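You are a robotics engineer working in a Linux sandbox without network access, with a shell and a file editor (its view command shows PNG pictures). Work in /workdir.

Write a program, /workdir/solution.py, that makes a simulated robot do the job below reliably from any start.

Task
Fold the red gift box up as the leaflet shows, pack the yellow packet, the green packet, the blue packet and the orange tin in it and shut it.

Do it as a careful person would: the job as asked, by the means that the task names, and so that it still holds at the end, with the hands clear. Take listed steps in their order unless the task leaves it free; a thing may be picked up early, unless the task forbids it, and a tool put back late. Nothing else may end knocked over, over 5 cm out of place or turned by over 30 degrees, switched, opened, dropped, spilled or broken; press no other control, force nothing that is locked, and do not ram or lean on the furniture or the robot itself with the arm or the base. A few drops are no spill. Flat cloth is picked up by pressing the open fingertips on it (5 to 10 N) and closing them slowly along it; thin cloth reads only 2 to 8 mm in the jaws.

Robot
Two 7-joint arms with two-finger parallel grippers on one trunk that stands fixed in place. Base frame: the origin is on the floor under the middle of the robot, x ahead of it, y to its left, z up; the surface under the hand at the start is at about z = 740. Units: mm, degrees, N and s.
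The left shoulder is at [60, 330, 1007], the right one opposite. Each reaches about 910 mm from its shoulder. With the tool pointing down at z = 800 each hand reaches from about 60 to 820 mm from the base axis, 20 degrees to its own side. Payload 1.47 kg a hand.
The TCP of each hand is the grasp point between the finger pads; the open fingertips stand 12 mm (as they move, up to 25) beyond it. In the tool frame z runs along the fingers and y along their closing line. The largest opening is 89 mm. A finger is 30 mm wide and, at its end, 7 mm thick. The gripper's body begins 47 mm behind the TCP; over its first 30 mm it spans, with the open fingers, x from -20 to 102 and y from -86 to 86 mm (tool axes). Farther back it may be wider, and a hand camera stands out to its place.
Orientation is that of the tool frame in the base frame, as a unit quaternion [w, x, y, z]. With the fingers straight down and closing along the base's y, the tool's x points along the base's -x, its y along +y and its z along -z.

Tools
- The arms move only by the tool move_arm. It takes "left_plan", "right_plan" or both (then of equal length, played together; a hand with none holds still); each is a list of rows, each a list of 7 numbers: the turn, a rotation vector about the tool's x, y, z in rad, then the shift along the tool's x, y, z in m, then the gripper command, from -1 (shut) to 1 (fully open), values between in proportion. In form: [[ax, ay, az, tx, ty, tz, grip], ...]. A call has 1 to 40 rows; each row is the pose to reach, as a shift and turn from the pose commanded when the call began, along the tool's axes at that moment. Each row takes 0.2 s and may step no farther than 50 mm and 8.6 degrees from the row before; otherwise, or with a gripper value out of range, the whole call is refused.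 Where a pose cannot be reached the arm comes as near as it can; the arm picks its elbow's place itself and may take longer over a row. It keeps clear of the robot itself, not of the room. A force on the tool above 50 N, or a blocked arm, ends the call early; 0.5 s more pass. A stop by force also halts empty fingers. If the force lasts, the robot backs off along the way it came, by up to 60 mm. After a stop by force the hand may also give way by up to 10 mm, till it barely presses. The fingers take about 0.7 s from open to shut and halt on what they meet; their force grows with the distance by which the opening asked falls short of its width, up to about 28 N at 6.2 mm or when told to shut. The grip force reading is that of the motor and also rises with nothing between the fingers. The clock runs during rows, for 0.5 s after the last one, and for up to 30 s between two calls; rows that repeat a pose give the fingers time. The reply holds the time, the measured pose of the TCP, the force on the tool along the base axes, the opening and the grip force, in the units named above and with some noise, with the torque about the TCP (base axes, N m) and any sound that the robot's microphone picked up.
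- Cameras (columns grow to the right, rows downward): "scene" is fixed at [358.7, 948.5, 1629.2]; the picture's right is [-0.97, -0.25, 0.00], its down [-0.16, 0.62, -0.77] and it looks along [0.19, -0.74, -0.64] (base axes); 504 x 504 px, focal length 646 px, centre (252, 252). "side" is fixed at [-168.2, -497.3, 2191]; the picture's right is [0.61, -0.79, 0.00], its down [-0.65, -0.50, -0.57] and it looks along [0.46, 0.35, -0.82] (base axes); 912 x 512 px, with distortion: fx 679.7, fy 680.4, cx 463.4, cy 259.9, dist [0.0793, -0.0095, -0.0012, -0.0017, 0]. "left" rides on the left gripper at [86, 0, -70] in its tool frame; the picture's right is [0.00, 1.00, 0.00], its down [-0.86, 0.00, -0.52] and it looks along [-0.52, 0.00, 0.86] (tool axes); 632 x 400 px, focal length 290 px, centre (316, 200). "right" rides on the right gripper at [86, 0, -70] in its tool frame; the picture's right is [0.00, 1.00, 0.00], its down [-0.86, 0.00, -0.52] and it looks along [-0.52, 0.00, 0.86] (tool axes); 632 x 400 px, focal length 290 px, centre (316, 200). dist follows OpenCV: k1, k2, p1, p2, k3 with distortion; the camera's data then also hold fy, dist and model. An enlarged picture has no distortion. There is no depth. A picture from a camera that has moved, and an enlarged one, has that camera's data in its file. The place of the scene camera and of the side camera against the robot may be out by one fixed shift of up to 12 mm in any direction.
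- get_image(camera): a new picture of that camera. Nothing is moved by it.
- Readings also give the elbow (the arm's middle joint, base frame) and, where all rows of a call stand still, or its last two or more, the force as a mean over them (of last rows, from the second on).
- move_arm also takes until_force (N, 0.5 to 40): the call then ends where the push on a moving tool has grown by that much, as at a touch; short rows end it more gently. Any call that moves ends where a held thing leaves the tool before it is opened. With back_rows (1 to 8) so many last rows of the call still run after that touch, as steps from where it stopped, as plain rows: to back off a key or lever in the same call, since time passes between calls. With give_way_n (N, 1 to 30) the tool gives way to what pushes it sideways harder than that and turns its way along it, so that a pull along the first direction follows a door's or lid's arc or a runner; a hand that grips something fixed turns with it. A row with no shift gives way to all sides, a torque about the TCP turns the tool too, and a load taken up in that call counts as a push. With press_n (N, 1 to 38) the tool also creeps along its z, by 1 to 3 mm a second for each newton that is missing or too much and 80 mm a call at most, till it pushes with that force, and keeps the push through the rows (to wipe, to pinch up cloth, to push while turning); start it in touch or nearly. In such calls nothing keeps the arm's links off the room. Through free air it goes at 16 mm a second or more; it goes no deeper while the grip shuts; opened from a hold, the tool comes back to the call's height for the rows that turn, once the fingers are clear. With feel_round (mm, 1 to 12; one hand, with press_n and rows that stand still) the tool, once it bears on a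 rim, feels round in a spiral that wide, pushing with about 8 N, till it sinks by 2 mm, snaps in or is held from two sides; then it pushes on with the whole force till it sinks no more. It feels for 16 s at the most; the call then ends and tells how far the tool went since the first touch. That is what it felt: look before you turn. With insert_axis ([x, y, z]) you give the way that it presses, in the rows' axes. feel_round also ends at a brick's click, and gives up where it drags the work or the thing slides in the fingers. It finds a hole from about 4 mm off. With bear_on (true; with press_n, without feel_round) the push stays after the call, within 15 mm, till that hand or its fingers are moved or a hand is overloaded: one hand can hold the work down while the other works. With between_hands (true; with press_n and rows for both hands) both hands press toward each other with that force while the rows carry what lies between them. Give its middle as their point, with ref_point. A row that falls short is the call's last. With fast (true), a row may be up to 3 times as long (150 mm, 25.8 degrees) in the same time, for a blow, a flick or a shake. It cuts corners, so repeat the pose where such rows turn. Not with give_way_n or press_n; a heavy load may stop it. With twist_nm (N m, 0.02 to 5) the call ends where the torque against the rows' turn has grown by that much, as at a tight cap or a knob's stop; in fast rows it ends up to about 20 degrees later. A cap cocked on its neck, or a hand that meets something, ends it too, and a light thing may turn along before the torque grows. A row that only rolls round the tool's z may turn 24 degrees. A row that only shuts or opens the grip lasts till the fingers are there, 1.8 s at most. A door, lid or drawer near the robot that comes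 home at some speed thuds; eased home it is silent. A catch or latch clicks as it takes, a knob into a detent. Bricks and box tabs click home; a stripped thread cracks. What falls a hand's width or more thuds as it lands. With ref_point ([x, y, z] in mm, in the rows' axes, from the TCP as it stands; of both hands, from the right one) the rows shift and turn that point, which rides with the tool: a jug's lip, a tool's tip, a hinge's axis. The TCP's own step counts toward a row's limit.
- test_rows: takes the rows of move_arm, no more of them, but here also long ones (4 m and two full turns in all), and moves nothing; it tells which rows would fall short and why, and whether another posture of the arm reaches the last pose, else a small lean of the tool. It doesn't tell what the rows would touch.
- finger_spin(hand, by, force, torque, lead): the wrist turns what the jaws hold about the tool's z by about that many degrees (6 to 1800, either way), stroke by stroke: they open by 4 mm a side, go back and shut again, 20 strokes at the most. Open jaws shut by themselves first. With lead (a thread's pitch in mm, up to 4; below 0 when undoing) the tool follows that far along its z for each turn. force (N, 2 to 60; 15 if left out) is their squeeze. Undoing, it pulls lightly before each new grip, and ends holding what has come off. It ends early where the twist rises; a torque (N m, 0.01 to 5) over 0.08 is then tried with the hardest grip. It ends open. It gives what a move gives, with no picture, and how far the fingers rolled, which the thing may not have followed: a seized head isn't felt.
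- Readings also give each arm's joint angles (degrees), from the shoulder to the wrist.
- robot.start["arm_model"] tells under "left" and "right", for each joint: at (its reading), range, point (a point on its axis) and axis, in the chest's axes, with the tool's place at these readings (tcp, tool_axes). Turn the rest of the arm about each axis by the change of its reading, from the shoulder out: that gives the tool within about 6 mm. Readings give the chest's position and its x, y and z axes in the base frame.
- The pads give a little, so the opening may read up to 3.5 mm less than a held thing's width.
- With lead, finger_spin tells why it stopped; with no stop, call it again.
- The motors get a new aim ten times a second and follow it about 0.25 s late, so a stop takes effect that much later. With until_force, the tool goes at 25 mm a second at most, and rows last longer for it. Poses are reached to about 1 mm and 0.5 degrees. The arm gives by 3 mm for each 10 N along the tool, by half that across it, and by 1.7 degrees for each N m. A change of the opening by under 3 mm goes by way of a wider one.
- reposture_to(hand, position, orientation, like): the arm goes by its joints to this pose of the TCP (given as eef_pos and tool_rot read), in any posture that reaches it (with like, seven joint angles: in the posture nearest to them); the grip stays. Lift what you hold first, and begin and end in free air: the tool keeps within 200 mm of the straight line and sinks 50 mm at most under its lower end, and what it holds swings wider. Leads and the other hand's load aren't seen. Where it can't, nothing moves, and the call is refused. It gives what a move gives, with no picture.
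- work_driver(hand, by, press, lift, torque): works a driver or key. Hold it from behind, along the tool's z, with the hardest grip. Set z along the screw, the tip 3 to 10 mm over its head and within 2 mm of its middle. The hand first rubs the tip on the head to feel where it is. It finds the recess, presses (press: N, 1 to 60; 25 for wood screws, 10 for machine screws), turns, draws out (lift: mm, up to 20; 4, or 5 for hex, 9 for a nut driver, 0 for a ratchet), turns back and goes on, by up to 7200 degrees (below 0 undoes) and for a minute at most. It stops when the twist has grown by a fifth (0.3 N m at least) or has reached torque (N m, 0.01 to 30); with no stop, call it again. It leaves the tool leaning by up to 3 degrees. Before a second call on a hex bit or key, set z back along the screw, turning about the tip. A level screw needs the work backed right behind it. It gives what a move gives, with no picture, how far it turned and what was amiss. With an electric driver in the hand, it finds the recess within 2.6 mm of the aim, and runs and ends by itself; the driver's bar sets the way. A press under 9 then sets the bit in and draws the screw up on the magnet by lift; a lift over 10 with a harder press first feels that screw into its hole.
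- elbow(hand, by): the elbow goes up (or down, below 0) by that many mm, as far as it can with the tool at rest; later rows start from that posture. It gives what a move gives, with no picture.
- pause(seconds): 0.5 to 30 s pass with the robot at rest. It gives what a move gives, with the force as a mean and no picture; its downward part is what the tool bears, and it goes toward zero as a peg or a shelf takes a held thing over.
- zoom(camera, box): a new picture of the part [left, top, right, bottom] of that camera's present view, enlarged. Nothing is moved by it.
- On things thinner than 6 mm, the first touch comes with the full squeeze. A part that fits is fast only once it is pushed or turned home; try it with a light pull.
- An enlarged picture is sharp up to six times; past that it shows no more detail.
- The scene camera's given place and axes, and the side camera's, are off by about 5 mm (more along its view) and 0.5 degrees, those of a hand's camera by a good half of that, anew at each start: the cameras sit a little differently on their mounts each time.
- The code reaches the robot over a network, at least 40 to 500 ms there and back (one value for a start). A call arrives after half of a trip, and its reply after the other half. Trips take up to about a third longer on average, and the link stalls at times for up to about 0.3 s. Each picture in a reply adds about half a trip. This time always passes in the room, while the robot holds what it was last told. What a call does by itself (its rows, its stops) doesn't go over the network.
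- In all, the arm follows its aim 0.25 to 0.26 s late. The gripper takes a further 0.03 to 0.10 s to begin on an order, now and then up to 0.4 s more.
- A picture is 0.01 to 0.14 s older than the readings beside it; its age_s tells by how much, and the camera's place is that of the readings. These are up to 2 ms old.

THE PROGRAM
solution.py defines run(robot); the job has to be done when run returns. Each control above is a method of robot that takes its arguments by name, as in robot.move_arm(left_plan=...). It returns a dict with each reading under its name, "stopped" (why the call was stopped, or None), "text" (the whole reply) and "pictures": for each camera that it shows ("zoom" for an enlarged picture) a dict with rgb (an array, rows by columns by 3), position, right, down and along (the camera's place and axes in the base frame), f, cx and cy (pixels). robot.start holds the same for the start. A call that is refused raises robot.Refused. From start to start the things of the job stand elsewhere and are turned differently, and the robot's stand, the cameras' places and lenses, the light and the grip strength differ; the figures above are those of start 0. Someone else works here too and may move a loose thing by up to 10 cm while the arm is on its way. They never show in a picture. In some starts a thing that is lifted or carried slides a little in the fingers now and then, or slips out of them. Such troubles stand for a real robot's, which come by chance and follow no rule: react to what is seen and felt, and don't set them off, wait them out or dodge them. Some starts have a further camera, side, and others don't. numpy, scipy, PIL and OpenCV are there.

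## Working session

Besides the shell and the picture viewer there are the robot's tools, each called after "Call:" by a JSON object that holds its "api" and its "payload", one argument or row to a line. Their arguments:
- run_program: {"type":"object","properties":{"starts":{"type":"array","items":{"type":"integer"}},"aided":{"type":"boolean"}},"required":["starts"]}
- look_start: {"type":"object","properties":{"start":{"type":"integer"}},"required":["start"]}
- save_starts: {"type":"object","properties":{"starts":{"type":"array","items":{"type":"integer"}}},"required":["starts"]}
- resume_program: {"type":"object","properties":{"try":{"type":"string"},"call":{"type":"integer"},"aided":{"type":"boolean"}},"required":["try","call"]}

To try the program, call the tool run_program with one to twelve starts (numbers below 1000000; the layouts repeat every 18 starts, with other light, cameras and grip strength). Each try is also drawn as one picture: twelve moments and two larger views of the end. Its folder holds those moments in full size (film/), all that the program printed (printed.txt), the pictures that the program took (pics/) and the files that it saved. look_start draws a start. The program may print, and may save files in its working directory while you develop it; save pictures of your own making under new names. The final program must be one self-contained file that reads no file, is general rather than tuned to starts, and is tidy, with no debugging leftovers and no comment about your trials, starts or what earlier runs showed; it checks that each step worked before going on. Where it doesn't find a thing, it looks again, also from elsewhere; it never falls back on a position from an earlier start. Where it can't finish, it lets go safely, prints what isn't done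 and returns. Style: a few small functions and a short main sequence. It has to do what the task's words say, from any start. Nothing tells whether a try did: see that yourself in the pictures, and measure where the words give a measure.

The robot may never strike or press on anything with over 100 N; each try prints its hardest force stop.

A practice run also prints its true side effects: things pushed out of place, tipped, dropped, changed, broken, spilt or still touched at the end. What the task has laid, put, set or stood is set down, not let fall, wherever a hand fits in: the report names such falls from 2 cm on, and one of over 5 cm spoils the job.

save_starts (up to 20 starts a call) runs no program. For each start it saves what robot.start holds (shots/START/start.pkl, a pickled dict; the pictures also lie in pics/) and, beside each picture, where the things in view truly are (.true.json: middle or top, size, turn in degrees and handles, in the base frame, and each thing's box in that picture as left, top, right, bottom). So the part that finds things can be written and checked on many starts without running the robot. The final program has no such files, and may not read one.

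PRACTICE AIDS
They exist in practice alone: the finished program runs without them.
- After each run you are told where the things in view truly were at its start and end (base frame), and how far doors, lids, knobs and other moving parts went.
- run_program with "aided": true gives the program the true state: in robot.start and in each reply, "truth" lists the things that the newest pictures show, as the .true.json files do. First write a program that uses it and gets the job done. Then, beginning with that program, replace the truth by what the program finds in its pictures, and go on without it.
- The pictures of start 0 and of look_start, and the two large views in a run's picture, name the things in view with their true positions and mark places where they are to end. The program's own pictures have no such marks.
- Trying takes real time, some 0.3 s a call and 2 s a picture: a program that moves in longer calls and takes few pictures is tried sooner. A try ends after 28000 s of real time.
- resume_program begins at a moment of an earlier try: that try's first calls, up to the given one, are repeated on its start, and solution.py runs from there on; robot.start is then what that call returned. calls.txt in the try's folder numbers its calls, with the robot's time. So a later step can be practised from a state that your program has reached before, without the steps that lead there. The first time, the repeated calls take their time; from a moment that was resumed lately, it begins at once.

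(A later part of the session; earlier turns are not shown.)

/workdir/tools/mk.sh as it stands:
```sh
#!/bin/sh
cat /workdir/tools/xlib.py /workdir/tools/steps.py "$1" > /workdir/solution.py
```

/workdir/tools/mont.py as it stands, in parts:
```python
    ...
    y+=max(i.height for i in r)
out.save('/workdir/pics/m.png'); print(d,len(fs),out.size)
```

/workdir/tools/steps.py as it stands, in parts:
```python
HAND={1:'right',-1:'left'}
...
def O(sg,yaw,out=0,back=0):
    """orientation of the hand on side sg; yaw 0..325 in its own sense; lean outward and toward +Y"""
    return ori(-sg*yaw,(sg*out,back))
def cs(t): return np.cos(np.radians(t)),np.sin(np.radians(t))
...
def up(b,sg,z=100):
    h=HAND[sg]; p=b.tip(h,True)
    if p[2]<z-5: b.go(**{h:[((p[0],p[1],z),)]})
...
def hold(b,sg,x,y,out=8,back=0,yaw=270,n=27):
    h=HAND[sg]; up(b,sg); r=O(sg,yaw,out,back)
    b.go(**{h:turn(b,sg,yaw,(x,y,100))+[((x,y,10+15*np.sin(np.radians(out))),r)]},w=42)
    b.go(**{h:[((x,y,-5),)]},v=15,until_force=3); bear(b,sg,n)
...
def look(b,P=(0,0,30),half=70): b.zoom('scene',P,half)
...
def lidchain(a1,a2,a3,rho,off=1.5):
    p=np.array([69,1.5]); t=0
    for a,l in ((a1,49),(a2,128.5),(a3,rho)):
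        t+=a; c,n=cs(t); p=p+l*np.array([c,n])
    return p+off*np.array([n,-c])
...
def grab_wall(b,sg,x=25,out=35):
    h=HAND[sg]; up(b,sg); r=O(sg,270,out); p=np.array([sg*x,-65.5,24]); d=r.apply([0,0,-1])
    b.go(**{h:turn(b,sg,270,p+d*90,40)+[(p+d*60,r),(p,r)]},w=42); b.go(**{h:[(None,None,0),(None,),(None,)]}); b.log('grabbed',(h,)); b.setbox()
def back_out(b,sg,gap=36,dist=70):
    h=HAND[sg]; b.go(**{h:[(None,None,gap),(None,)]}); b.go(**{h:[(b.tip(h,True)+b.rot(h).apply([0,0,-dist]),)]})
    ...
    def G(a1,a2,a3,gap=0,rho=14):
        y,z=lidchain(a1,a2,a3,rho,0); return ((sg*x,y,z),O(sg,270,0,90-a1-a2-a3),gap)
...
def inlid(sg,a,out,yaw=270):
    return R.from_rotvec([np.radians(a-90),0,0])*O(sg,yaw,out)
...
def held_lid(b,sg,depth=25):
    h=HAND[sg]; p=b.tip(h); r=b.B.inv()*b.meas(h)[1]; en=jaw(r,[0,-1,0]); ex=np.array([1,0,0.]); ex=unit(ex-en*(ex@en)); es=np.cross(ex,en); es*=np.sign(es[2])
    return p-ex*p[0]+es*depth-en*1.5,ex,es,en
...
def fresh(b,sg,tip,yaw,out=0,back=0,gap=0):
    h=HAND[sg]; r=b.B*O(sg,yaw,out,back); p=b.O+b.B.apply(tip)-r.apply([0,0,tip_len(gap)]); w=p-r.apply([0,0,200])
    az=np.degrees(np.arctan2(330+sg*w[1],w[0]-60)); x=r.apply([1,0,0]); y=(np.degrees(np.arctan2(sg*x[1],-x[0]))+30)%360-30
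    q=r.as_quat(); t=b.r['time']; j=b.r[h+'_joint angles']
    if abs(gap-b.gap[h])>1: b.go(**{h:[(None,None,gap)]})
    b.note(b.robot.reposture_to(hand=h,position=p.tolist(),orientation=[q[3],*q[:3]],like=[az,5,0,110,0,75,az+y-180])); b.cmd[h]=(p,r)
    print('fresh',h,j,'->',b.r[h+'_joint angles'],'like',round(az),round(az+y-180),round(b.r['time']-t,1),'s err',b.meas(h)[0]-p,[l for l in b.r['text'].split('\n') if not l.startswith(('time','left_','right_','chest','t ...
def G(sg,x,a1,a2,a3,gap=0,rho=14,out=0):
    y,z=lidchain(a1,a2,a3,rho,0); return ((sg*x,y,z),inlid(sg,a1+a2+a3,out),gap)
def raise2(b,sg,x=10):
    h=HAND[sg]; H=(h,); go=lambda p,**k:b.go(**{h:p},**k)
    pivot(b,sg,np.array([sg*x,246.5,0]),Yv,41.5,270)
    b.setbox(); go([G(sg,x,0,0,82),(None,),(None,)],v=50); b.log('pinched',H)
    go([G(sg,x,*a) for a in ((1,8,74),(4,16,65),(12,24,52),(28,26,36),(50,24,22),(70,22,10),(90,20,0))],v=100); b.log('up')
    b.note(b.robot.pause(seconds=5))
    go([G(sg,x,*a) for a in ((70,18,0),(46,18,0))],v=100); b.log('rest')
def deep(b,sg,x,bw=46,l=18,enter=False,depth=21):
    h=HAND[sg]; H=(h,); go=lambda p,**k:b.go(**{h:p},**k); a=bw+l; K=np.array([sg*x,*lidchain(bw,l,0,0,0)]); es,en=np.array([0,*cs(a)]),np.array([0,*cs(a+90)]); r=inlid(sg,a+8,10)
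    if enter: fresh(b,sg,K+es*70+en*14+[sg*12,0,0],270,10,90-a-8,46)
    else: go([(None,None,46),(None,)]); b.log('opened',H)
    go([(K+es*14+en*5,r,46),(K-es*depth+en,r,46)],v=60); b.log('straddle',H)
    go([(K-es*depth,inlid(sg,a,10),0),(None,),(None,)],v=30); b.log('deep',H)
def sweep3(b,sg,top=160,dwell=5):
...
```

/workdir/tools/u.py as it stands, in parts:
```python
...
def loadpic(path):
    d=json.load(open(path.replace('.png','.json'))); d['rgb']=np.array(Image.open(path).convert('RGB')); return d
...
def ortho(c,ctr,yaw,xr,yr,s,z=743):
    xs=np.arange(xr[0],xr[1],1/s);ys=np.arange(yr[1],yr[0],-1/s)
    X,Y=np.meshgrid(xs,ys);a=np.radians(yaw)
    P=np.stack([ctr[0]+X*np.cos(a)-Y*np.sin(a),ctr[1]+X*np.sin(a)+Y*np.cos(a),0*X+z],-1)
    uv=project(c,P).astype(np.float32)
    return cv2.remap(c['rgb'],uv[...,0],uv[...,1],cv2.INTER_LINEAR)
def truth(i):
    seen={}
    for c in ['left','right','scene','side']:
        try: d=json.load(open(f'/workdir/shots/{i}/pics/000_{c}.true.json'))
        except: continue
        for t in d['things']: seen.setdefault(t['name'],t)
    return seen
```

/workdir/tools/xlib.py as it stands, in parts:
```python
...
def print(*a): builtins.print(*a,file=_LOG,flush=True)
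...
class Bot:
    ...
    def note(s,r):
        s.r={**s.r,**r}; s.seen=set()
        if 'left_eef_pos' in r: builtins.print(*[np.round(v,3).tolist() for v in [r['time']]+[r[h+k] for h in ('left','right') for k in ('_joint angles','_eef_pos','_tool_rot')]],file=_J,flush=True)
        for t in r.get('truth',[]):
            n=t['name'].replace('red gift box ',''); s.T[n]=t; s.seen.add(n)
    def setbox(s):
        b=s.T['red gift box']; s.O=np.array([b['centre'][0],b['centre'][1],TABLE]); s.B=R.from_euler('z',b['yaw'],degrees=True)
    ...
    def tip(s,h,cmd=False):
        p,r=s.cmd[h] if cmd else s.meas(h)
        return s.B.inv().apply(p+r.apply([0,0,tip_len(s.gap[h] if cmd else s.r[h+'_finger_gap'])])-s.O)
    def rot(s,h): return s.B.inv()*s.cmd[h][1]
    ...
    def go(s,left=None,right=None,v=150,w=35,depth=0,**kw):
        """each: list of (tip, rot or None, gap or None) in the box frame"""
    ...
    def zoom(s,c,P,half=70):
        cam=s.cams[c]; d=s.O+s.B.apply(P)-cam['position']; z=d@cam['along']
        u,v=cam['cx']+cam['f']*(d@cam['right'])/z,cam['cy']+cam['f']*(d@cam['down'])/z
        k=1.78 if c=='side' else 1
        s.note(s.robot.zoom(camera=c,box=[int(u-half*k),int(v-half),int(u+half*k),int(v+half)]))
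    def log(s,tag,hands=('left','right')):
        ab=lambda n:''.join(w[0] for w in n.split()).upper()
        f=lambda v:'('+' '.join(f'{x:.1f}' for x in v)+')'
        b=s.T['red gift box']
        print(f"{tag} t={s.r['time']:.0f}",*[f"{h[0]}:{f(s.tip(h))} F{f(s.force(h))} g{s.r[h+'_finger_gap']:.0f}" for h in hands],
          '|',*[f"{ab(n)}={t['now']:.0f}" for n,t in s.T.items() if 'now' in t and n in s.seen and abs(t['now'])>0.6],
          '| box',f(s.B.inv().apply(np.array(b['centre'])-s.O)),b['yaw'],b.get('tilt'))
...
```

Call:
{"api": "resume_program", "payload": {
  "try": "029_start0",
  "call": 132,
  "aided": true
}}

```text
start 0: the program crashed; ended at 417 s after 43 calls; force stops 0; side effects: none; picture: runs/050_start0/film.png
truly, at the start (base frame, mm): red gift box middle [554.0, 146.0, 741.0], turned -91.0 degrees; yellow packet middle [700.0, -90.0, 749.0], turned -161.0 degrees; red gift box inside top [556.0, 146.0, 743.0], turned -91.0 degrees; green packet middle [490.0, -92.0, 749.0], turned -72.0 degrees; blue packet middle [393.0, -120.0, 749.0], turned 62.0 degrees; orange tin middle [686.0, -182.0, 749.0], turned 95.0 degrees; herb basket middle [519.0, -275.0, 767.0], turned 90.0 degrees; spreader disc middle [414.0, -280.0, 748.0], turned 90.0 degrees; red gift box right front ear middle [457.0, 21.0, 741.0], turned to -0.0 degrees (shut 90.0, open 0.0); riser stem middle [634.0, -285.0, 822.0], turned 90.0 degrees; red gift box right side middle [552.0, 20.0, 741.0], turned to 0.0 degrees (shut 90.0, open 0.0); red gift box left front ear middle [461.0, 273.0, 741.0], turned to -0.0 degrees (shut 90.0, open 0.0); red gift box wall top middle [433.0, 148.0, 741.0], turned to -0.0 degrees (shut 90.0, open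 0.0); red gift box front wall middle [460.0, 147.0, 741.0], turned to -0.0 degrees (shut 90.0, open 0.0); red gift box inner wall middle [405.0, 148.0, 741.0], turned to -0.0 degrees (shut 90.0, open 0.0); red tea plaque middle [384.0, -390.0, 766.0], turned -90.0 degrees
truly, at the end (base frame, mm): red gift box middle [425.0, 153.0, 741.0], turned -90.0 degrees; yellow packet middle [700.0, -90.0, 749.0], turned -161.0 degrees; red gift box inside top [427.0, 153.0, 743.0], turned -90.0 degrees; green packet middle [490.0, -92.0, 749.0], turned -72.0 degrees; blue packet middle [393.0, -120.0, 749.0], turned 62.0 degrees; orange tin middle [686.0, -182.0, 749.0], turned 95.0 degrees; red gift box right lid wing middle [552.0, 56.0, 837.0], turned to 91.0 degrees (shut 90.0, open 0.0); red gift box left lid wing middle [567.0, 268.0, 828.0], turned to 0.2 degrees (shut 90.0, open 0.0); red gift box right back ear middle [492.0, 78.0, 767.0], turned to 87.5 degrees (shut 90.0, open 0.0); red gift box lid flap middle [606.0, 153.0, 899.0], turned to 4.5 degrees (shut 90.0, open 0.0); red gift box lid middle [566.0, 153.0, 825.0], turned to 25.9 degrees (shut 90.0, open 0.0); red gift box right side middle [425.0, 51.0, 766.0], turned to 88.7 degrees (shut 90.0, open 0.0); red gift box left back ear middle [492.0, 227.0, 767.0], turned to 86.3 degrees (shut 90.0, open 0.0); red gift box back wall middle [514.0, 153.0, 755.0], turned to 34.4 degrees (shut 90.0, open 0.0); red gift box left side middle [425.0, 255.0, 766.0], turned to 88.7 degrees (shut 90.0, open 0.0); riser stem middle [634.0, -285.0, 822.0], turned 90.0 degrees
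truly, parts that move: red gift box right front ear turns from 90 (shut) to 0 (open) degrees: -0 at the start, -0 to 90 on the way, 89.6 at the end; red gift box right side turns from 90 (shut) to 0 (open) degrees: 0 at the start, 0 to 88.8 on the way, 88.7 at the end; red gift box left front ear turns from 90 (shut) to 0 (open) degrees: -0 at the start, -0 to 90 on the way, 89.6 at the end; red gift box wall top turns from 90 (shut) to 0 (open) degrees: -0 at the start, -0 to 77 on the way, 72.8 at the end; red gift box front wall turns from 90 (shut) to 0 (open) degrees: -0 at the start, -0 to 90.5 on the way, 89.7 at the end; red gift box inner wall turns from 90 (shut) to 0 (open) degrees: -0 at the start, -0 to 105.9 on the way, 105.9 at the end; red gift box right back ear turns from 90 (shut) to 0 (open) degrees: 87.7 at the start, 87.5 to 88 on the way, 87.5 at the end; red gift box back wall turns from 90 (shut) to 0 (open) degrees: 0 at the start, 0 to 71.1 on the way, 34.4 at the end
Traceback (most recent call last):
  File "solution.py", line 428, in run
    deep(b,1,0,enter=True); sweep3(b,-1); b.setbox(); fresh(b,-1,(-100,-65,130),270,35,gap=40); grab_wall(b,-1); twist(b,1)
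    ~~~~^^^^^^^^^^^^^^^^^^
  File "solution.py", line 402, in deep
    if enter: fresh(b,sg,K+es*70+en*14+[sg*12,0,0],270,10,90-a-8,46)
              ~~~~~^^^^^^^^^^^^^^^^^^^^^^^^^^^^^^^^^^^^^^^^^^^^^^^^^
  File "solution.py", line 389, in fresh
    b.note(b.robot.reposture_to(hand=h,position=p.tolist(),orientation=[q[3],*q[:3]],like=[az,5,0,110,0,75,az+y-180])); b.cmd[h]=(p,r)
           ~~~~~~~~~~~~~~~~~~~~^^^^^^^^^^^^^^^^^^^^^^^^^^^^^^^^^^^^^^^^^^^^^^^^^^^^^^^^^^^^^^^^^^^^^^^^^^^^^^^^^^^^^^
Refused: it found no way there; nothing moved
```

```bash
cd /workdir && tools/lg | sed 's/WT=[0-9]* //; s/IW=[0-9]* //'
```

```text
/workdir/runs/050_start0
start t=334 l:(-168.7 -20.4 148.6) F(-0.3 -0.1 -0.3) g85 r:(76.5 103.4 102.4) F(-0.2 0.1 -0.3) g0 | | -90.0 0
fresh left [16.2, -16.0, -14.4, 144.2, -4.7, 51.7, 95.3] -> [8.3, 33.2, -1.2, 84.8, 0.6, 62.2, 97.1] like 7 97 2.5 s err [ 0.1 -0.3 -0.1] []
fresh right [74.3, 49.4, -52.2, 79.5, 40.0, 70.2, 108.4] -> [-7.1, 3.3, 52.5, 137.8, 58.2, 25.7, 84.3] like 40 130 4.0 s err [ 0.1  0.2 -0.1] []
grabbed t=345 r:(22.7 -65.4 25.0) F(-0.4 -0.1 0.4) g10 | | box (0.0 1.0 2.0) -90.0 0
closed t=353 l:(-9.4 250.5 1.4) F(-1.9 1.6 16.4) g74 | | box (0.0 1.0 2.0) -90.0 0
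th36 t=356 l:(-9.7 246.2 12.2) F(0.0 3.7 12.3) g69 | LF=31 | box (-0.0 -2.0 2.0) -90.0 0
open t=358 l:(-9.5 255.0 -1.0) F(-1.0 -0.8 12.1) g88 | LF=9 | box (0.0 1.0 2.0) -90.0 0
closed t=359 l:(-9.3 251.2 0.7) F(-0.4 4.9 12.0) g74 | LF=9 | box (-0.0 -1.0 2.0) -90.0 0
th30 t=361 l:(-11.3 246.1 4.8) F(-0.9 8.1 7.3) g68 | LF=22 | box (-1.0 -6.0 2.0) -90.0 0
   ! stopped in row 5 (left hand): the held thing left the tool; the commanded pose is now the measured one
th45 t=364 l:(-11.6 239.8 21.3) F(-1.1 7.5 0.7) g61 | L=4 LF=22 | box (-2.0 -13.0 1.0) -90.0 0
th60 t=366 l:(-12.7 238.4 28.1) F(-2.0 9.7 1.4) g53 | L=5 LF=32 | box (-2.0 -14.0 1.0) -90.0 0
th80 t=367 l:(-12.6 238.2 24.3) F(-2.0 10.1 6.7) g42 | LF=49 | box (-2.0 -14.0 1.0) -90.0 0
pinched t=368 l:(-8.0 252.9 26.4) F(-0.6 3.3 13.3) g3 | LF=83 | box (1.0 3.0 2.0) -90.0 0
up t=373 l:(-8.6 18.6 184.2) F(1.2 1.4 -1.4) g3 r:(23.8 -59.8 25.2) F(-1.2 -1.6 0.7) g10 | BW=70 L=49 LF=-8 | box (0.0 6.0 2.0) -90.0 1
rest t=381 l:(-9.3 164.7 166.0) F(0.5 2.3 5.0) g3 r:(23.5 -60.3 25.1) F(-1.9 -2.4 0.2) g10 | L=52 LF=-10 | box (0.0 5.0 2.0) -90.0 0
opened t=383 l:(-9.7 164.4 163.8) F(0.2 0.1 -0.4) g46 | L=27 LF=6 | box (0.0 6.0 2.0) -90.0 0
straddle t=385 l:(-0.2 148.5 132.4) F(-0.1 0.7 0.1) g46 | L=28 LF=8 | box (0.0 6.0 2.0) -90.0 0
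deep t=386 l:(0.3 151.0 133.8) F(-1.6 3.5 0.4) g3 | L=20 LF=-1 | box (0.0 4.0 1.0) -90.0 0
   resync right [-2.7 -6.6  1.3]
free t=389 l:(0.9 148.9 132.7) F(0.5 -0.4 0.7) g3 r:(64.1 -59.8 82.5) F(0.4 -0.0 -0.2) g36 | L=22 | box (-0.0 -4.0 3.0) -90.0 1
lid [  0.  158.1 151.6] 63.90511965039871 0.15067155525306258
fresh right [-19.9, 24.7, 68.6, 139.5, 23.1, 7.5, 109.3] -> [5.1, 48.9, 8.7, 70.5, 42.4, 83.6, -91.8] like 13 -64 6.2 s err [-0.   0.1  0. ] []
wing 45 t=398 l:(2.5 146.1 132.7) F(-0.7 -5.7 1.8) g4 r:(128.0 120.9 105.3) F(-0.3 6.2 -2.9) g0 | BW=37 RLW=30 L=24 LF=2 | box (-2.0 -10.0 6.0) -92.0 2
wing 90 t=400 l:(-1.8 148.0 132.4) F(-4.7 -2.5 1.4) g4 r:(110.6 109.6 110.8) F(4.3 3.7 -2.0) g0 | BW=36 RLW=78 L=24 LF=2 | box (-6.0 -9.0 5.0) -92.0 2
wing 160.0 t=401 l:(-4.3 151.7 131.5) F(-6.0 2.5 -0.2) g3 r:(73.2 116.6 108.6) F(5.1 -3.0 0.9) g0 | BW=36 RLW=153 L=27 | box (-5.0 -3.0 4.0) -89.0 1
top t=401 l:(-4.3 151.7 131.5) F(-6.0 2.5 -0.2) g3 r:(73.2 116.6 108.6) F(5.1 -3.0 0.9) g0 | BW=36 RLW=153 L=27 | box (-5.0 -3.0 4.0) -89.0 1
wing done t=409 l:(0.8 149.3 132.2) F(-0.1 -0.3 -0.1) g3 r:(148.8 118.0 108.8) F(0.6 0.4 0.4) g0 | BW=36 RLW=91 L=26 | box (-0.0 -5.0 4.0) -90.0 2
left off t=413 l:(-11.1 179.7 196.1) F(-0.5 0.1 0.5) g46 r:(186.6 145.4 138.8) F(0.9 0.4 0.9) g0 | BW=34 RLW=91 L=26 LF=4 | box (-0.0 -5.0 1.0) -90.0 0
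    return self._answer()
           ~~~~~~~~~~~~^^
Refused: it found no way there; nothing moved
174 416.5 s move_arm
20:15:33
```

```bash
cd /workdir; cat tools/u.py; python - <<'E'
import sys; sys.path.insert(0,'tools')
from u import *
for i in range(18):
    T=truth(i)
    T={t['name']:t for t in T} if isinstance(T,list) else T
    b=T['red gift box']
    print(i,b['centre'][:2],b['yaw'],' '.join(f"{n[0]}{tuple(int(x) for x in T[n]['centre'][:2])}" for n in ('yellow packet','green packet','blue packet','orange tin') if n in T))
E
```

```text
import json,pickle,numpy as np,cv2
from PIL import Image
def loadpic(path):
    d=json.load(open(path.replace('.png','.json'))); d['rgb']=np.array(Image.open(path).convert('RGB')); return d
def project(c,P):
    P=np.asarray(P,float)-np.array(c['position'])
    x=P@np.array(c['right']);y=P@np.array(c['down']);z=P@np.array(c['along'])
    x=x/z;y=y/z
    if c.get('dist') is not None:
        k1,k2,p1,p2,k3=c['dist'];r2=x*x+y*y;k=1+k1*r2+k2*r2*r2+k3*r2**3
        x,y=x*k+2*p1*x*y+p2*(r2+2*x*x),y*k+p1*(r2+2*y*y)+2*p2*x*y
    u=c['cx']+c['f']*x-0.5;v=c['cy']+c.get('fy',c['f'])*y-0.5
    return np.stack([np.where(z>0,u,-1),np.where(z>0,v,-1)],-1)
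def ortho(c,ctr,yaw,xr,yr,s,z=743):
    xs=np.arange(xr[0],xr[1],1/s);ys=np.arange(yr[1],yr[0],-1/s)
    X,Y=np.meshgrid(xs,ys);a=np.radians(yaw)
    P=np.stack([ctr[0]+X*np.cos(a)-Y*np.sin(a),ctr[1]+X*np.sin(a)+Y*np.cos(a),0*X+z],-1)
    uv=project(c,P).astype(np.float32)
    return cv2.remap(c['rgb'],uv[...,0],uv[...,1],cv2.INTER_LINEAR)
def truth(i):
    seen={}
    for c in ['left','right','scene','side']:
        try: d=json.load(open(f'/workdir/shots/{i}/pics/000_{c}.true.json'))
        except: continue
        for t in d['things']: seen.setdefault(t['name'],t)
    return seen
0 [554.0, 146.0] -91.0 y(700, -90) g(490, -92) b(393, -120) o(686, -182)
1 [545.0, 239.0] -79.0 y(440, 5) g(526, 14) b(667, -24) o(799, 19)
2 [432.0, 28.0] -12.0 y(390, -224) g(532, -227) b(652, -226) o(664, -83)
3 [555.0, 78.0] -87.0 y(477, -179) g(658, -131) b(372, -101) o(794, -156)
4 [481.0, 223.0] -85.0 y(459, -12) g(567, -30) b(657, -52) o(755, 28)
5 [522.0, 22.0] -71.0 y(602, -251) g(444, -214) b(797, -242) o(741, -157)
6 [467.0, 226.0] -85.0 y(383, -18) g(509, 8) b(634, 36) o(734, 31)
7 [496.0, 157.0] -105.0 y(325, -51) g(467, -88) b(567, -130) o(724, -133)
8 [462.0, 118.0] -96.0 y(314, -86) g(419, -70) b(511, -208) o(646, -178)
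9 [457.0, 96.0] -97.0 y(352, -134) g(609, -176) b(520, -131) o(696, -180)
10 [512.0, 142.0] -69.0 y(373, -112) g(457, -109) b(558, -121) o(770, -76)
11 [473.0, 168.0] -91.0 y(389, -37) g(493, -89) b(750, -68) o(603, -146)
12 [552.0, 278.0] -93.0 y(378, 16) g(478, -47) b(538, 67) o(618, -42)
13 [504.0, 23.0] -87.0 y(275, -39) g(358, -213) b(491, -222) o(655, -215)
14 [549.0, 96.0] 52.0 y(672, -139) g(343, -189) b(662, -255) o(450, -116)
15 [374.0, 152.0] 9.0 y(258, -106) g(453, -87) b(640, -69) o(365, -129)
16 [533.0, 165.0] -111.0 y(359, -57) g(448, -94) b(461, -11) o(531, -103)
17 [489.0, 142.0] 28.0 y(603, -162) g(494, -134) b(739, -23) o(700, -130)
```

```bash
cd /workdir && cat > tools/maps.py <<'E'
import sys; sys.path.insert(0,'tools')
from u import *
cam=sys.argv[1]; ims=[]
for i in range(18):
    c=loadpic(f'shots/{i}/pics/000_{cam}.png')
    im=ortho(c,(550,60),-90,(-520,480),(-420,420),0.33,740).copy()
    im=(255*(im/255.)**.75).astype(np.uint8)
    px=lambda x,y:(int((60-y+520)*.33),int((420-(x-550))*.33))
    for x in (200,400,600,800): cv2.line(im,px(x,600),px(x,-500),(0,255,255),1) if x==400 else None
    cv2.line(im,px(100,0),px(1000,0),(0,255,255),1)
    cv2.putText(im,str(i),(3,14),0,.5,(255,255,0),1); ims.append(im)
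Image.fromarray(np.vstack([np.hstack(ims[k:k+6]) for k in (0,6,12)])).save('pics/m.png')
E
python tools/maps.py scene
```

```text
(no output)
```

View /workdir/pics/m.png

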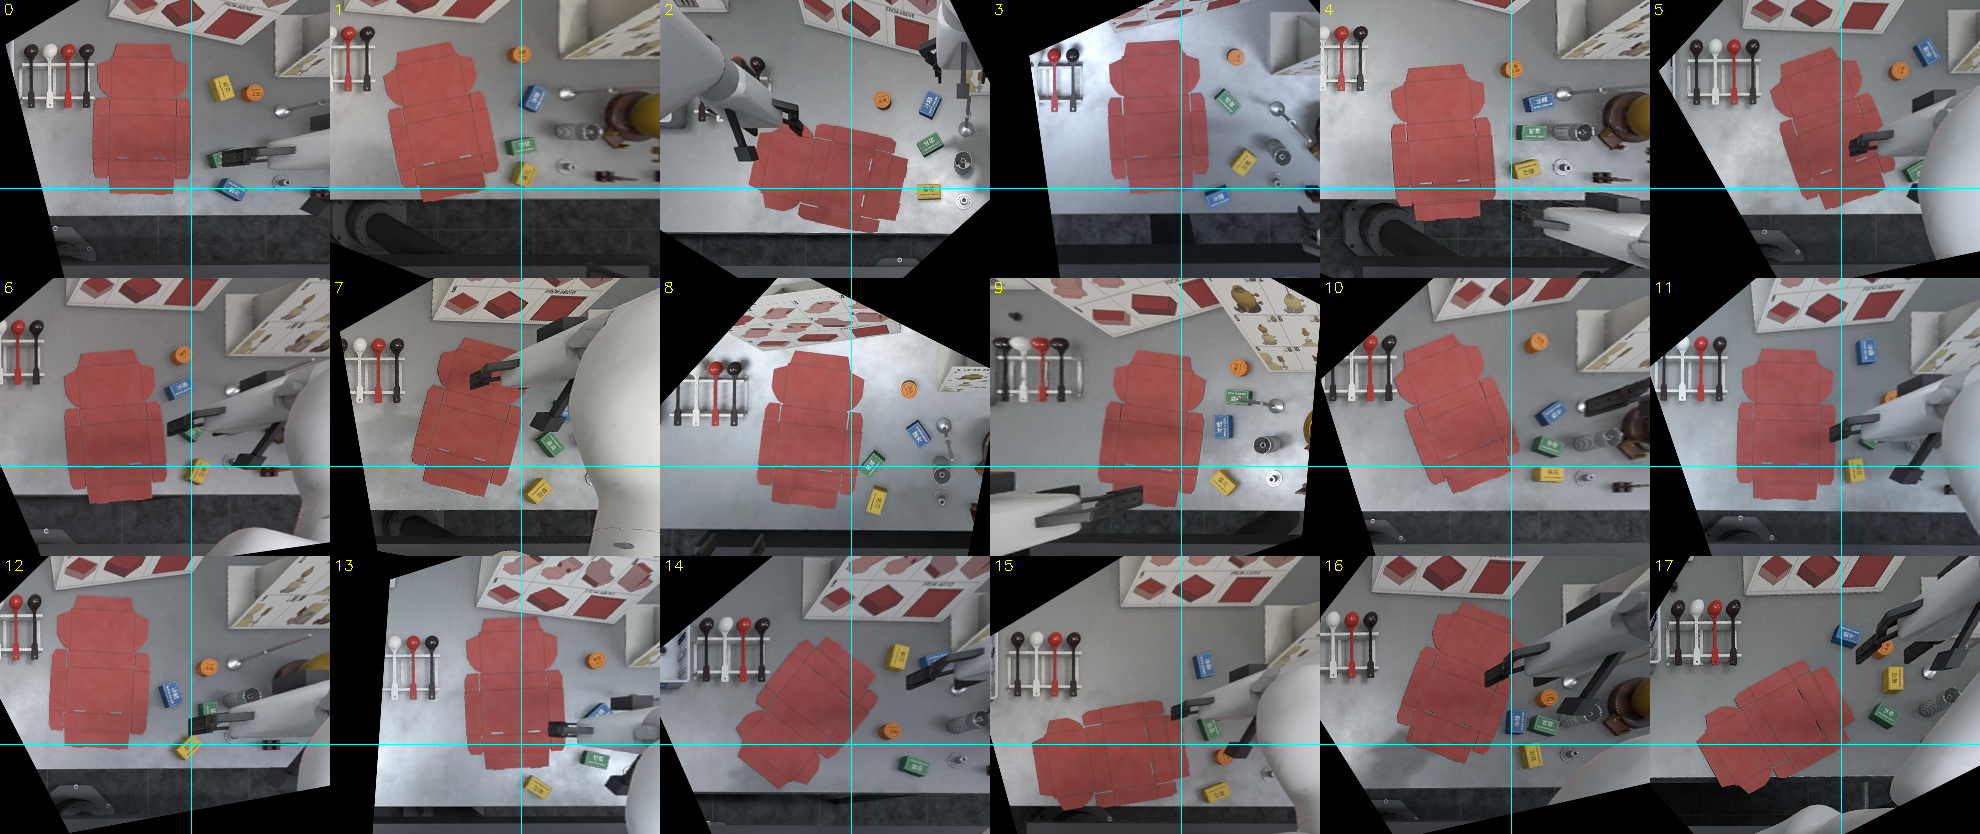

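```bash
cd /workdir
cat >> tools/steps.py <<'E'
def DP(sg,x,bw,l,depth=21,gap=0,n=0):
    a=bw+l; K=np.array([sg*x,*lidchain(bw,l,0,0,0)]); return (K-depth*np.array([0,*cs(a)])+n*np.array([0,*cs(a+90)]),inlid(sg,a,10),gap)
def take_over(b,sg,x,depth,from_side=True):
    h=HAND[sg]; go=lambda p,**k:b.go(**{h:p},**k); K,ex,es,en=held_lid(b,-sg,21); K=K+en*1.5; a=np.degrees(np.arctan2(es[2],es[1])); r=inlid(sg,a,10)
    fresh(b,sg,K+ex*sg*150+es*20,270,10,90-a,36)
    go([(K+ex*sg*x+es*14,r),(K+ex*sg*x-es*depth,r)],v=80); b.log('straddle'); go([(None,None,0),(None,),(None,)]); b.log('both hold')
def twist2(b,sg,x):
    h=HAND[sg]; H=(h,); go=lambda p,**k:b.go(**{h:p},**k); g=lambda *a,**k:G(sg,x,*a,out=8,**k)
    go([g(*a) for a in ((36,18,45),(26,14,85),(16,10,120),(10,8,137))],v=100); b.log('twisted'); b.zoom('side',(0,100,50),80)
    b.note(b.robot.pause(seconds=5))
    go([g(*a) for a in ((20,14,112),(38,18,90),(60,20,72))],v=100); b.log('raised'); b.note(b.robot.pause(seconds=2)); go([g(44,20,80)],v=100); back_out(b,sg,38,50); b.log('released')
E
cat > exp/e18.py <<'E'
def run(robot):
    b=Bot(robot); b.log('start'); up(b,1); up(b,-1)
    fresh(b,-1,(-100,230,130),270,gap=85); fresh(b,1,(55,-20,120),270,gap=0); hold(b,1,55,-25,out=18,back=-6)
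    raise2(b,-1); deep(b,-1,40); b.go(left=[DP(-1,40,58,22),DP(-1,40,68,24)],v=80); b.log('upright'); up(b,1); b.log('free'); sweep3(b,1)
    take_over(b,1,45,21); back_out(b,-1,36,40); b.go(left=[(b.tip('left',True)+[-110,0,10],)]); b.log('left off')
    sweep3(b,-1); take_over(b,-1,40,-15); back_out(b,1,36,40); b.go(right=[(b.tip('right',True)+[110,0,10],)]); b.log('right off')
    b.go(left=[G(-1,40,56,22,3,out=8),G(-1,40,46,20,8,out=8)],v=80); b.log('rest'); b.setbox()
    fresh(b,1,(100,-65,130),270,35,gap=40); grab_wall(b,1); twist2(b,-1,40)
    b.go(left=[((-170,0,200),)]); back_out(b,1); b.go(right=[((170,0,200),)]); look(b,(0,100,80),110); b.log('step 8 done')
E
tools/mk.sh exp/e18.py
```

```text
(no output)
```

Call:
{"api": "resume_program", "payload": {
  "try": "029_start0",
  "call": 132,
  "aided": true
}}

```text
start 0: the program ran to its end; ended at 499 s after 82 calls; force stops 0; side effects: none; picture: runs/051_start0/film.png
truly, at the start (base frame, mm): red gift box middle [554.0, 146.0, 741.0], turned -91.0 degrees; yellow packet middle [700.0, -90.0, 749.0], turned -161.0 degrees; red gift box inside top [556.0, 146.0, 743.0], turned -91.0 degrees; green packet middle [490.0, -92.0, 749.0], turned -72.0 degrees; blue packet middle [393.0, -120.0, 749.0], turned 62.0 degrees; orange tin middle [686.0, -182.0, 749.0], turned 95.0 degrees; herb basket middle [519.0, -275.0, 767.0], turned 90.0 degrees; spreader disc middle [414.0, -280.0, 748.0], turned 90.0 degrees; red gift box right front ear middle [457.0, 21.0, 741.0], turned to -0.0 degrees (shut 90.0, open 0.0); riser stem middle [634.0, -285.0, 822.0], turned 90.0 degrees; red gift box right side middle [552.0, 20.0, 741.0], turned to 0.0 degrees (shut 90.0, open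 0.0); red gift box left front ear middle [461.0, 273.0, 741.0], turned to -0.0 degrees (shut 90.0, open 0.0); red gift box wall top middle [433.0, 148.0, 741.0], turned to -0.0 degrees (shut 90.0, open 0.0); red gift box front wall middle [460.0, 147.0, 741.0], turned to -0.0 degrees (shut 90.0, open 0.0); red gift box inner wall middle [405.0, 148.0, 741.0], turned to -0.0 degrees (shut 90.0, open 0.0); red tea plaque middle [384.0, -390.0, 766.0], turned -90.0 degrees
truly, at the end (base frame, mm): red gift box middle [444.0, 151.0, 742.0], turned -90.0 degrees; yellow packet middle [700.0, -90.0, 749.0], turned -161.0 degrees; red gift box inside top [446.0, 151.0, 743.0], turned -90.0 degrees; green packet middle [490.0, -92.0, 749.0], turned -72.0 degrees; blue packet middle [393.0, -120.0, 749.0], turned 62.0 degrees; orange tin middle [686.0, -182.0, 749.0], turned 95.0 degrees; red gift box left side middle [444.0, 253.0, 766.0], turned to 88.7 degrees (shut 90.0, open 0.0); red gift box right side middle [444.0, 49.0, 766.0], turned to 88.7 degrees (shut 90.0, open 0.0); red gift box left front ear middle [378.0, 224.0, 767.0], turned to 89.6 degrees (shut 90.0, open 0.0); red gift box left back ear middle [511.0, 226.0, 767.0], turned to 86.2 degrees (shut 90.0, open 0.0); red gift box right back ear middle [511.0, 77.0, 767.0], turned to 87.5 degrees (shut 90.0, open 0.0); red gift box wall top middle [378.0, 151.0, 791.0], turned to 75.4 degrees (shut 90.0, open 0.0); red gift box inner wall middle [382.0, 151.0, 768.0], turned to 103.5 degrees (shut 90.0, open 0.0); red gift box front wall middle [375.0, 151.0, 766.0], turned to 89.6 degrees (shut 90.0, open 0.0); red gift box right lid wing middle [629.0, 36.0, 742.0], turned to 0.1 degrees (shut 90.0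, open 0.0); red gift box back wall middle [538.0, 151.0, 742.0], turned to -0.0 degrees (shut 90.0, open 0.0)
truly, parts that move: red gift box right front ear turns from 90 (shut) to 0 (open) degrees: -0 at the start, -0 to 89.6 on the way, 89.6 at the end; red gift box right side turns from 90 (shut) to 0 (open) degrees: 0 at the start, 0 to 88.8 on the way, 88.7 at the end; red gift box left front ear turns from 90 (shut) to 0 (open) degrees: -0 at the start, -0 to 89.6 on the way, 89.6 at the end; red gift box wall top turns from 90 (shut) to 0 (open) degrees: -0 at the start, -0 to 77 on the way, 75.4 at the end; red gift box front wall turns from 90 (shut) to 0 (open) degrees: -0 at the start, -0 to 89.7 on the way, 89.6 at the end; red gift box inner wall turns from 90 (shut) to 0 (open) degrees: -0 at the start, -0 to 103.5 on the way, 103.5 at the end; red gift box right back ear turns from 90 (shut) to 0 (open) degrees: 87.7 at the start, 87.5 to 87.7 on the way, 87.5 at the end; red gift box back wall turns from 90 (shut) to 0 (open) degrees: 0 at the start, 0 to 0.1 on the way, -0 at the end
```

```bash
cd /workdir && tools/lg | sed 's/WT=[0-9]* //; s/IW=[0-9]* //'
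```

```text
/workdir/runs/051_start0
start t=334 l:(-168.7 -20.4 148.6) F(-0.3 -0.1 -0.3) g85 r:(76.5 103.4 102.4) F(-0.2 0.1 -0.3) g0 | | -90.0 0
fresh left [16.2, -16.0, -14.4, 144.2, -4.7, 51.7, 95.3] -> [9.1, 33.0, -2.3, 85.3, 1.3, 61.7, 96.6] like 7 97 2.4 s err [ 0.2  0.1 -0.3] []
fresh right [74.3, 49.3, -52.2, 79.6, 40.0, 70.2, 108.4] -> [64.4, 22.4, -16.7, 102.8, 7.2, 55.7, 134.7] like 50 140 1.4 s err [-0.3  0.3  0. ] []
hold t=346 r:(49.6 -21.2 7.2) F(0.3 -0.5 29.0) g0 | | box (-4.0 3.0 1.0) -91.0 0
closed t=354 l:(-9.3 250.5 1.6) F(-0.9 -0.4 14.3) g73 | | -91.0 0
th36 t=357 l:(-9.3 248.5 12.0) F(2.0 6.3 12.6) g69 | LF=31 | -91.0 0
open t=360 l:(-10.0 253.4 -1.5) F(-1.0 -0.6 11.7) g87 | | -91.0 0
closed t=361 l:(-9.8 253.1 1.2) F(-1.6 5.3 12.2) g71 | | -91.0 0
   ! stopped in row 4 (left hand): the held thing left the tool; the commanded pose is now the measured one
th30 t=364 l:(-9.7 242.5 -0.2) F(-1.9 -2.2 8.1) g66 | LF=1 | -91.0 0
th45 t=366 l:(-9.9 236.0 17.9) F(0.6 0.3 -0.8) g60 | LF=6 | -91.0 0
th60 t=367 l:(-10.0 235.0 21.8) F(-0.1 -0.1 0.5) g51 | LF=6 | -91.0 0
th80 t=369 l:(-10.4 229.4 14.9) F(-0.6 -0.2 0.0) g40 | LF=6 | -91.0 0
pinched t=370 l:(-9.9 247.8 13.7) F(0.1 0.6 -0.2) g0 | LF=6 | -91.0 0
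up t=375 l:(-9.7 20.9 183.3) F(0.5 0.3 0.5) g0 r:(53.9 -23.2 7.2) F(0.7 -0.5 29.7) g0 | | -91.0 0
rest t=383 l:(-9.9 166.3 163.9) F(-0.3 -0.7 -0.3) g0 r:(53.9 -23.2 7.2) F(-0.2 -0.7 28.6) g0 | | -91.0 0
opened t=385 l:(-10.0 166.4 164.4) F(0.5 0.0 -0.7) g46 | | -91.0 0
straddle t=387 l:(-39.3 150.8 133.1) F(-0.3 -0.7 -0.5) g46 | | -91.0 0
deep t=388 l:(-40.2 151.4 132.3) F(-0.5 0.3 0.5) g0 | | -91.0 0
upright t=391 l:(-40.8 85.2 152.3) F(-0.7 -0.7 0.2) g0 r:(53.9 -23.2 7.2) F(-0.2 -0.6 29.0) g0 | | -91.0 0
   resync right [ 5.7 -4.3 -2.9]
free t=392 l:(-40.8 85.6 152.0) F(0.6 0.4 -0.8) g0 r:(59.9 -27.8 96.9) F(0.1 -0.6 0.2) g0 | | box (3.1 -2.9 1.0) -90.0 0
lid [ -0.   84.9 173. ] 91.88167885345219 -0.054492914684336
fresh right [57.3, 13.7, -8.8, 124.9, 22.1, 25.5, 120.5] -> [-22.3, 19.7, 44.4, 118.2, 47.2, 38.9, -106.3] like 16 -74 5.2 s err [0.8 0.2 0. ] []
wing 45 t=401 l:(-40.8 85.6 152.0) F(-0.2 0.1 0.1) g0 r:(125.1 72.0 115.6) F(0.2 0.5 -0.5) g0 | | box (3.1 -2.9 1.0) -90.0 0
wing 90 t=402 l:(-40.8 85.6 152.0) F(-0.2 -0.2 -0.1) g0 r:(105.2 58.3 114.9) F(0.3 0.2 0.0) g0 | | box (3.1 -2.9 1.0) -90.0 0
wing 160.0 t=403 l:(-40.8 85.6 152.0) F(-0.3 0.3 1.0) g0 r:(72.8 69.3 114.6) F(-0.3 -0.2 0.3) g0 | | box (3.1 -2.9 1.0) -90.0 0
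top t=403 l:(-40.8 85.6 152.0) F(-0.3 0.3 1.0) g0 r:(72.8 69.3 114.6) F(-0.3 -0.2 0.3) g0 | | box (3.1 -2.9 1.0) -90.0 0
wing done t=411 l:(-40.8 85.6 152.0) F(0.6 0.9 0.6) g0 r:(147.4 68.9 114.6) F(0.0 -1.0 -0.1) g0 | | box (3.1 -2.9 1.0) -90.0 0
fresh right [-27.2, 14.2, 48.9, 124.4, 52.2, 39.6, -110.3] -> [44.6, 14.8, -13.3, 102.4, 13.1, 56.5, 116.3] like 33 124 6.7 s err [0.2 0.1 0. ] []
straddle t=421 l:(-40.8 85.6 152.0) F(0.1 0.0 0.2) g0 r:(44.2 85.8 151.5) F(0.3 -0.2 -0.6) g36 | | box (3.1 -2.9 1.0) -90.0 0
both hold t=423 l:(-40.8 85.6 152.0) F(0.8 0.0 -0.5) g0 r:(45.0 85.6 152.3) F(-0.3 0.1 -0.9) g0 | | box (3.1 -2.9 1.0) -90.0 0
left off t=428 l:(-155.6 82.1 202.5) F(0.1 0.2 0.0) g36 r:(45.0 85.7 152.4) F(-0.3 0.2 -0.5) g0 | | box (3.1 -2.9 1.0) -90.0 0
lid [  0.   84.9 173.4] 92.10310510296787 -0.07548354770262242
fresh left [7.1, -0.8, -9.4, 118.7, 11.5, 61.3, 80.9] -> [-27.7, 19.1, 8.2, 108.6, 41.7, 74.0, -130.2] like -18 -110 6.5 s err [-0.2  0.4 -0.1] []
wing 45 t=437 l:(-126.3 70.1 114.5) F(0.2 -0.6 -0.2) g0 r:(44.8 85.8 152.3) F(0.2 0.2 0.0) g0 | | box (3.1 -2.9 1.0) -90.0 0
wing 90 t=439 l:(-105.2 56.2 113.2) F(0.2 -1.4 0.2) g0 r:(44.8 85.8 152.3) F(-0.1 0.1 0.1) g0 | | box (3.1 -2.9 1.0) -90.0 0
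wing 160.0 t=440 l:(-72.0 70.0 115.0) F(-0.4 -0.3 -0.2) g0 r:(44.9 85.9 152.3) F(0.1 0.2 -0.5) g0 | | box (3.1 -2.9 1.0) -90.0 0
top t=440 l:(-72.0 70.0 115.0) F(-0.4 -0.3 -0.2) g0 r:(44.9 85.9 152.3) F(0.1 0.2 -0.5) g0 | | box (3.1 -2.9 1.0) -90.0 0
wing done t=448 l:(-148.8 67.7 113.2) F(0.2 -0.1 0.2) g0 r:(44.9 85.9 152.3) F(0.2 0.8 0.7) g0 | | box (3.1 -2.9 1.0) -90.0 0
fresh left [-28.9, 14.8, 7.3, 113.9, 41.3, 75.0, -133.3] -> [-6.0, -0.1, 4.4, 119.5, 11.7, 59.3, 81.4] like -2 87 6.4 s err [-0.1 -0.3  0.2] []
straddle t=457 l:(-38.8 84.3 188.3) F(-0.6 0.6 0.2) g36 r:(44.9 85.9 152.3) F(0.1 0.3 -0.3) g0 | | box (3.1 -2.9 1.0) -90.0 0
both hold t=459 l:(-39.6 84.9 188.3) F(-0.4 -0.5 -0.3) g0 r:(44.9 85.9 152.3) F(-0.1 -0.6 0.8) g0 | | box (3.1 -2.9 1.0) -90.0 0
   resync right [-4.7 -0.  -2.1]
right off t=463 l:(-39.6 84.8 188.4) F(-0.0 0.2 0.2) g0 r:(157.3 84.3 199.3) F(0.7 -0.6 0.2) g36 | | box (3.1 -2.9 1.0) -90.0 0
rest t=465 l:(-38.6 159.7 168.3) F(-0.3 -0.0 0.2) g0 r:(157.8 84.8 199.8) F(-0.8 1.1 0.4) g36 | LF=6 | box (3.1 -2.9 1.0) -90.0 0
fresh right [43.6, 13.8, -12.7, 102.5, 12.1, 57.5, 116.4] -> [44.9, -0.4, -0.9, 138.7, 58.9, 28.5, 84.1] like 39 129 2.5 s err [0.5 0.1 0.1] []
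grabbed t=472 r:(23.3 -64.8 22.5) F(-0.4 0.4 1.0) g10 | | box (1.0 1.0 2.0) -90.0 0
twisted t=476 l:(-40.9 227.2 55.2) F(-0.7 -0.7 -0.2) g0 r:(22.2 -65.9 22.6) F(-0.1 0.2 0.0) g10 | LF=6 | box (0.0 0.0 2.0) -90.0 0
raised t=484 l:(-40.7 102.2 176.4) F(-0.6 -0.5 0.4) g0 r:(22.2 -65.8 22.6) F(-0.6 -0.5 0.1) g10 | | box (0.0 0.0 2.0) -90.0 0
released t=491 l:(-46.8 108.9 188.0) F(0.0 1.4 0.0) g38 r:(22.2 -65.7 22.6) F(0.1 0.2 -0.6) g10 | | box (0.0 0.0 2.0) -90.0 0
step 8 done t=499 l:(-168.5 -2.7 200.8) F(-0.4 0.1 -0.5) g38 r:(169.9 1.2 200.3) F(-0.8 -0.2 0.0) g36 | | box (0.0 0.0 2.0) -90.0 0
214 499.1 s zoom
20:21:22
```

```bash
cd /workdir
python - <<'E'
import sys; sys.path.insert(0,'tools')
from u import *
T=truth(0)
for n,t in T.items():
    if 'gift' not in n: print(n,t.get('centre',t.get('top')),t.get('size'))
print({truth(i)['red gift box']['centre'][2] for i in range(18)},{tuple(truth(i)['red gift box'].get('size')) for i in range(18)})
E
cat >> tools/steps.py <<'E'
def lift_lid(b,sg,tilt=20,out=38):
    h=HAND[sg]; o=HAND[-sg]; r=O(sg,270,out); p0,r0=b.tip(o,True),b.rot(o); piv=np.array([0,-70.5,0])
    def T(t): q=R.from_rotvec([np.radians(t),0,0]); return q,piv-q.apply(piv)
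    def W(t): q,d=T(t); return (q.apply(p0)+d,q*r0)
    def F(t,bw,l,away=0,back=0):
        q,d=T(t); a=t+bw+l; c,n=cs(a); K=q.apply([0,*lidchain(bw,l,0,0,0)])+d
        return (K+[sg*(86+away),0,0]+(12-22*n)*np.array([0,c,n])+(30*max(c,0)+14*n+back)*np.array([0,n,-c]),r,0)
    b.go(**{o:[W(tilt/2),W(tilt)]},w=20); b.log('tilted')
    fresh(b,sg,F(tilt,0,0,60)[0]+Z*60,270,out); b.go(**{h:[F(tilt,0,0,40,14),F(tilt,0,0,0,14)]},v=80); b.log('under')
    b.go(**{h:[F(tilt,0,0),F(tilt/2,16,3),F(0,32,6)],o:[W(tilt),W(tilt/2),W(0)]},v=60,w=12); b.zoom('side',(0,150,80),70); b.log('flat')
    b.go(**{h:[F(0,*a) for a in ((46,8),(60,10),(75,12),(90,14),(90,24),(90,33))]},v=80); b.zoom('side',(0,80,100),70); b.log('up'); b.note(b.robot.pause(seconds=5))
    b.go(**{h:[F(0,*a) for a in ((80,24),(65,20),(50,16))]+[F(0,42,14,0,10),F(0,42,14,50,10)]},v=100); b.log('rest')
def deep2(b,sg,x,bw=46,l=18,depth=21):
    h=HAND[sg]; H=(h,); go=lambda p,**k:b.go(**{h:p},**k)
    go([DP(sg,150,bw,l,-25,60),DP(sg,x,bw,l,-15,60),DP(sg,x,bw,l,depth,60)],v=100); b.log('straddle',H)
    go([DP(sg,x,bw,l,depth),(None,),(None,)],v=30); b.log('deep',H)
E
cat > exp/e18.py <<'E'
def run(robot):
    b=Bot(robot); b.log('start'); up(b,1); up(b,-1)
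    fresh(b,1,(100,-65,130),270,35,gap=40); grab_wall(b,1)
    lift_lid(b,-1); deep2(b,-1,40); b.go(left=[DP(-1,40,58,22),DP(-1,40,68,24)],v=80); b.log('upright'); back_out(b,1); b.log('free'); sweep3(b,1)
    take_over(b,1,45,21); back_out(b,-1,36,40); b.go(left=[(b.tip('left',True)+[-110,0,10],)]); b.log('left off')
    sweep3(b,-1); take_over(b,-1,40,-15); back_out(b,1,36,40); b.go(right=[(b.tip('right',True)+[110,0,10],)]); b.log('right off')
    b.go(left=[G(-1,40,56,22,3,out=8),G(-1,40,46,20,8,out=8)],v=80); b.log('rest'); b.setbox()
    fresh(b,1,(100,-65,130),270,35,gap=40); grab_wall(b,1); twist2(b,-1,40)
    b.go(left=[((-170,0,200),)]); back_out(b,1); b.go(right=[((170,0,200),)]); look(b,(0,100,80),110); b.log('step 8 done')
E
tools/mk.sh exp/e18.py
```

```text
yellow packet [700.0, -90.0, 749.0] [70.0, 44.0, 18.0]
green packet [490.0, -92.0, 749.0] [70.0, 44.0, 18.0]
blue packet [393.0, -120.0, 749.0] [70.0, 44.0, 18.0]
orange tin [686.0, -182.0, 749.0] [50.0, 50.0, 18.0]
herb basket [519.0, -275.0, 767.0] [50.0, 50.0, 55.0]
spreader disc [414.0, -280.0, 748.0] [50.0, 50.0, 17.0]
riser stem [634.0, -285.0, 822.0] [46.0, 46.0, 165.0]
red tea plaque [384.0, -390.0, 766.0] [50.0, 6.0, 44.0]
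{741.0} {(203.0, 138.0, 3.0)}
```

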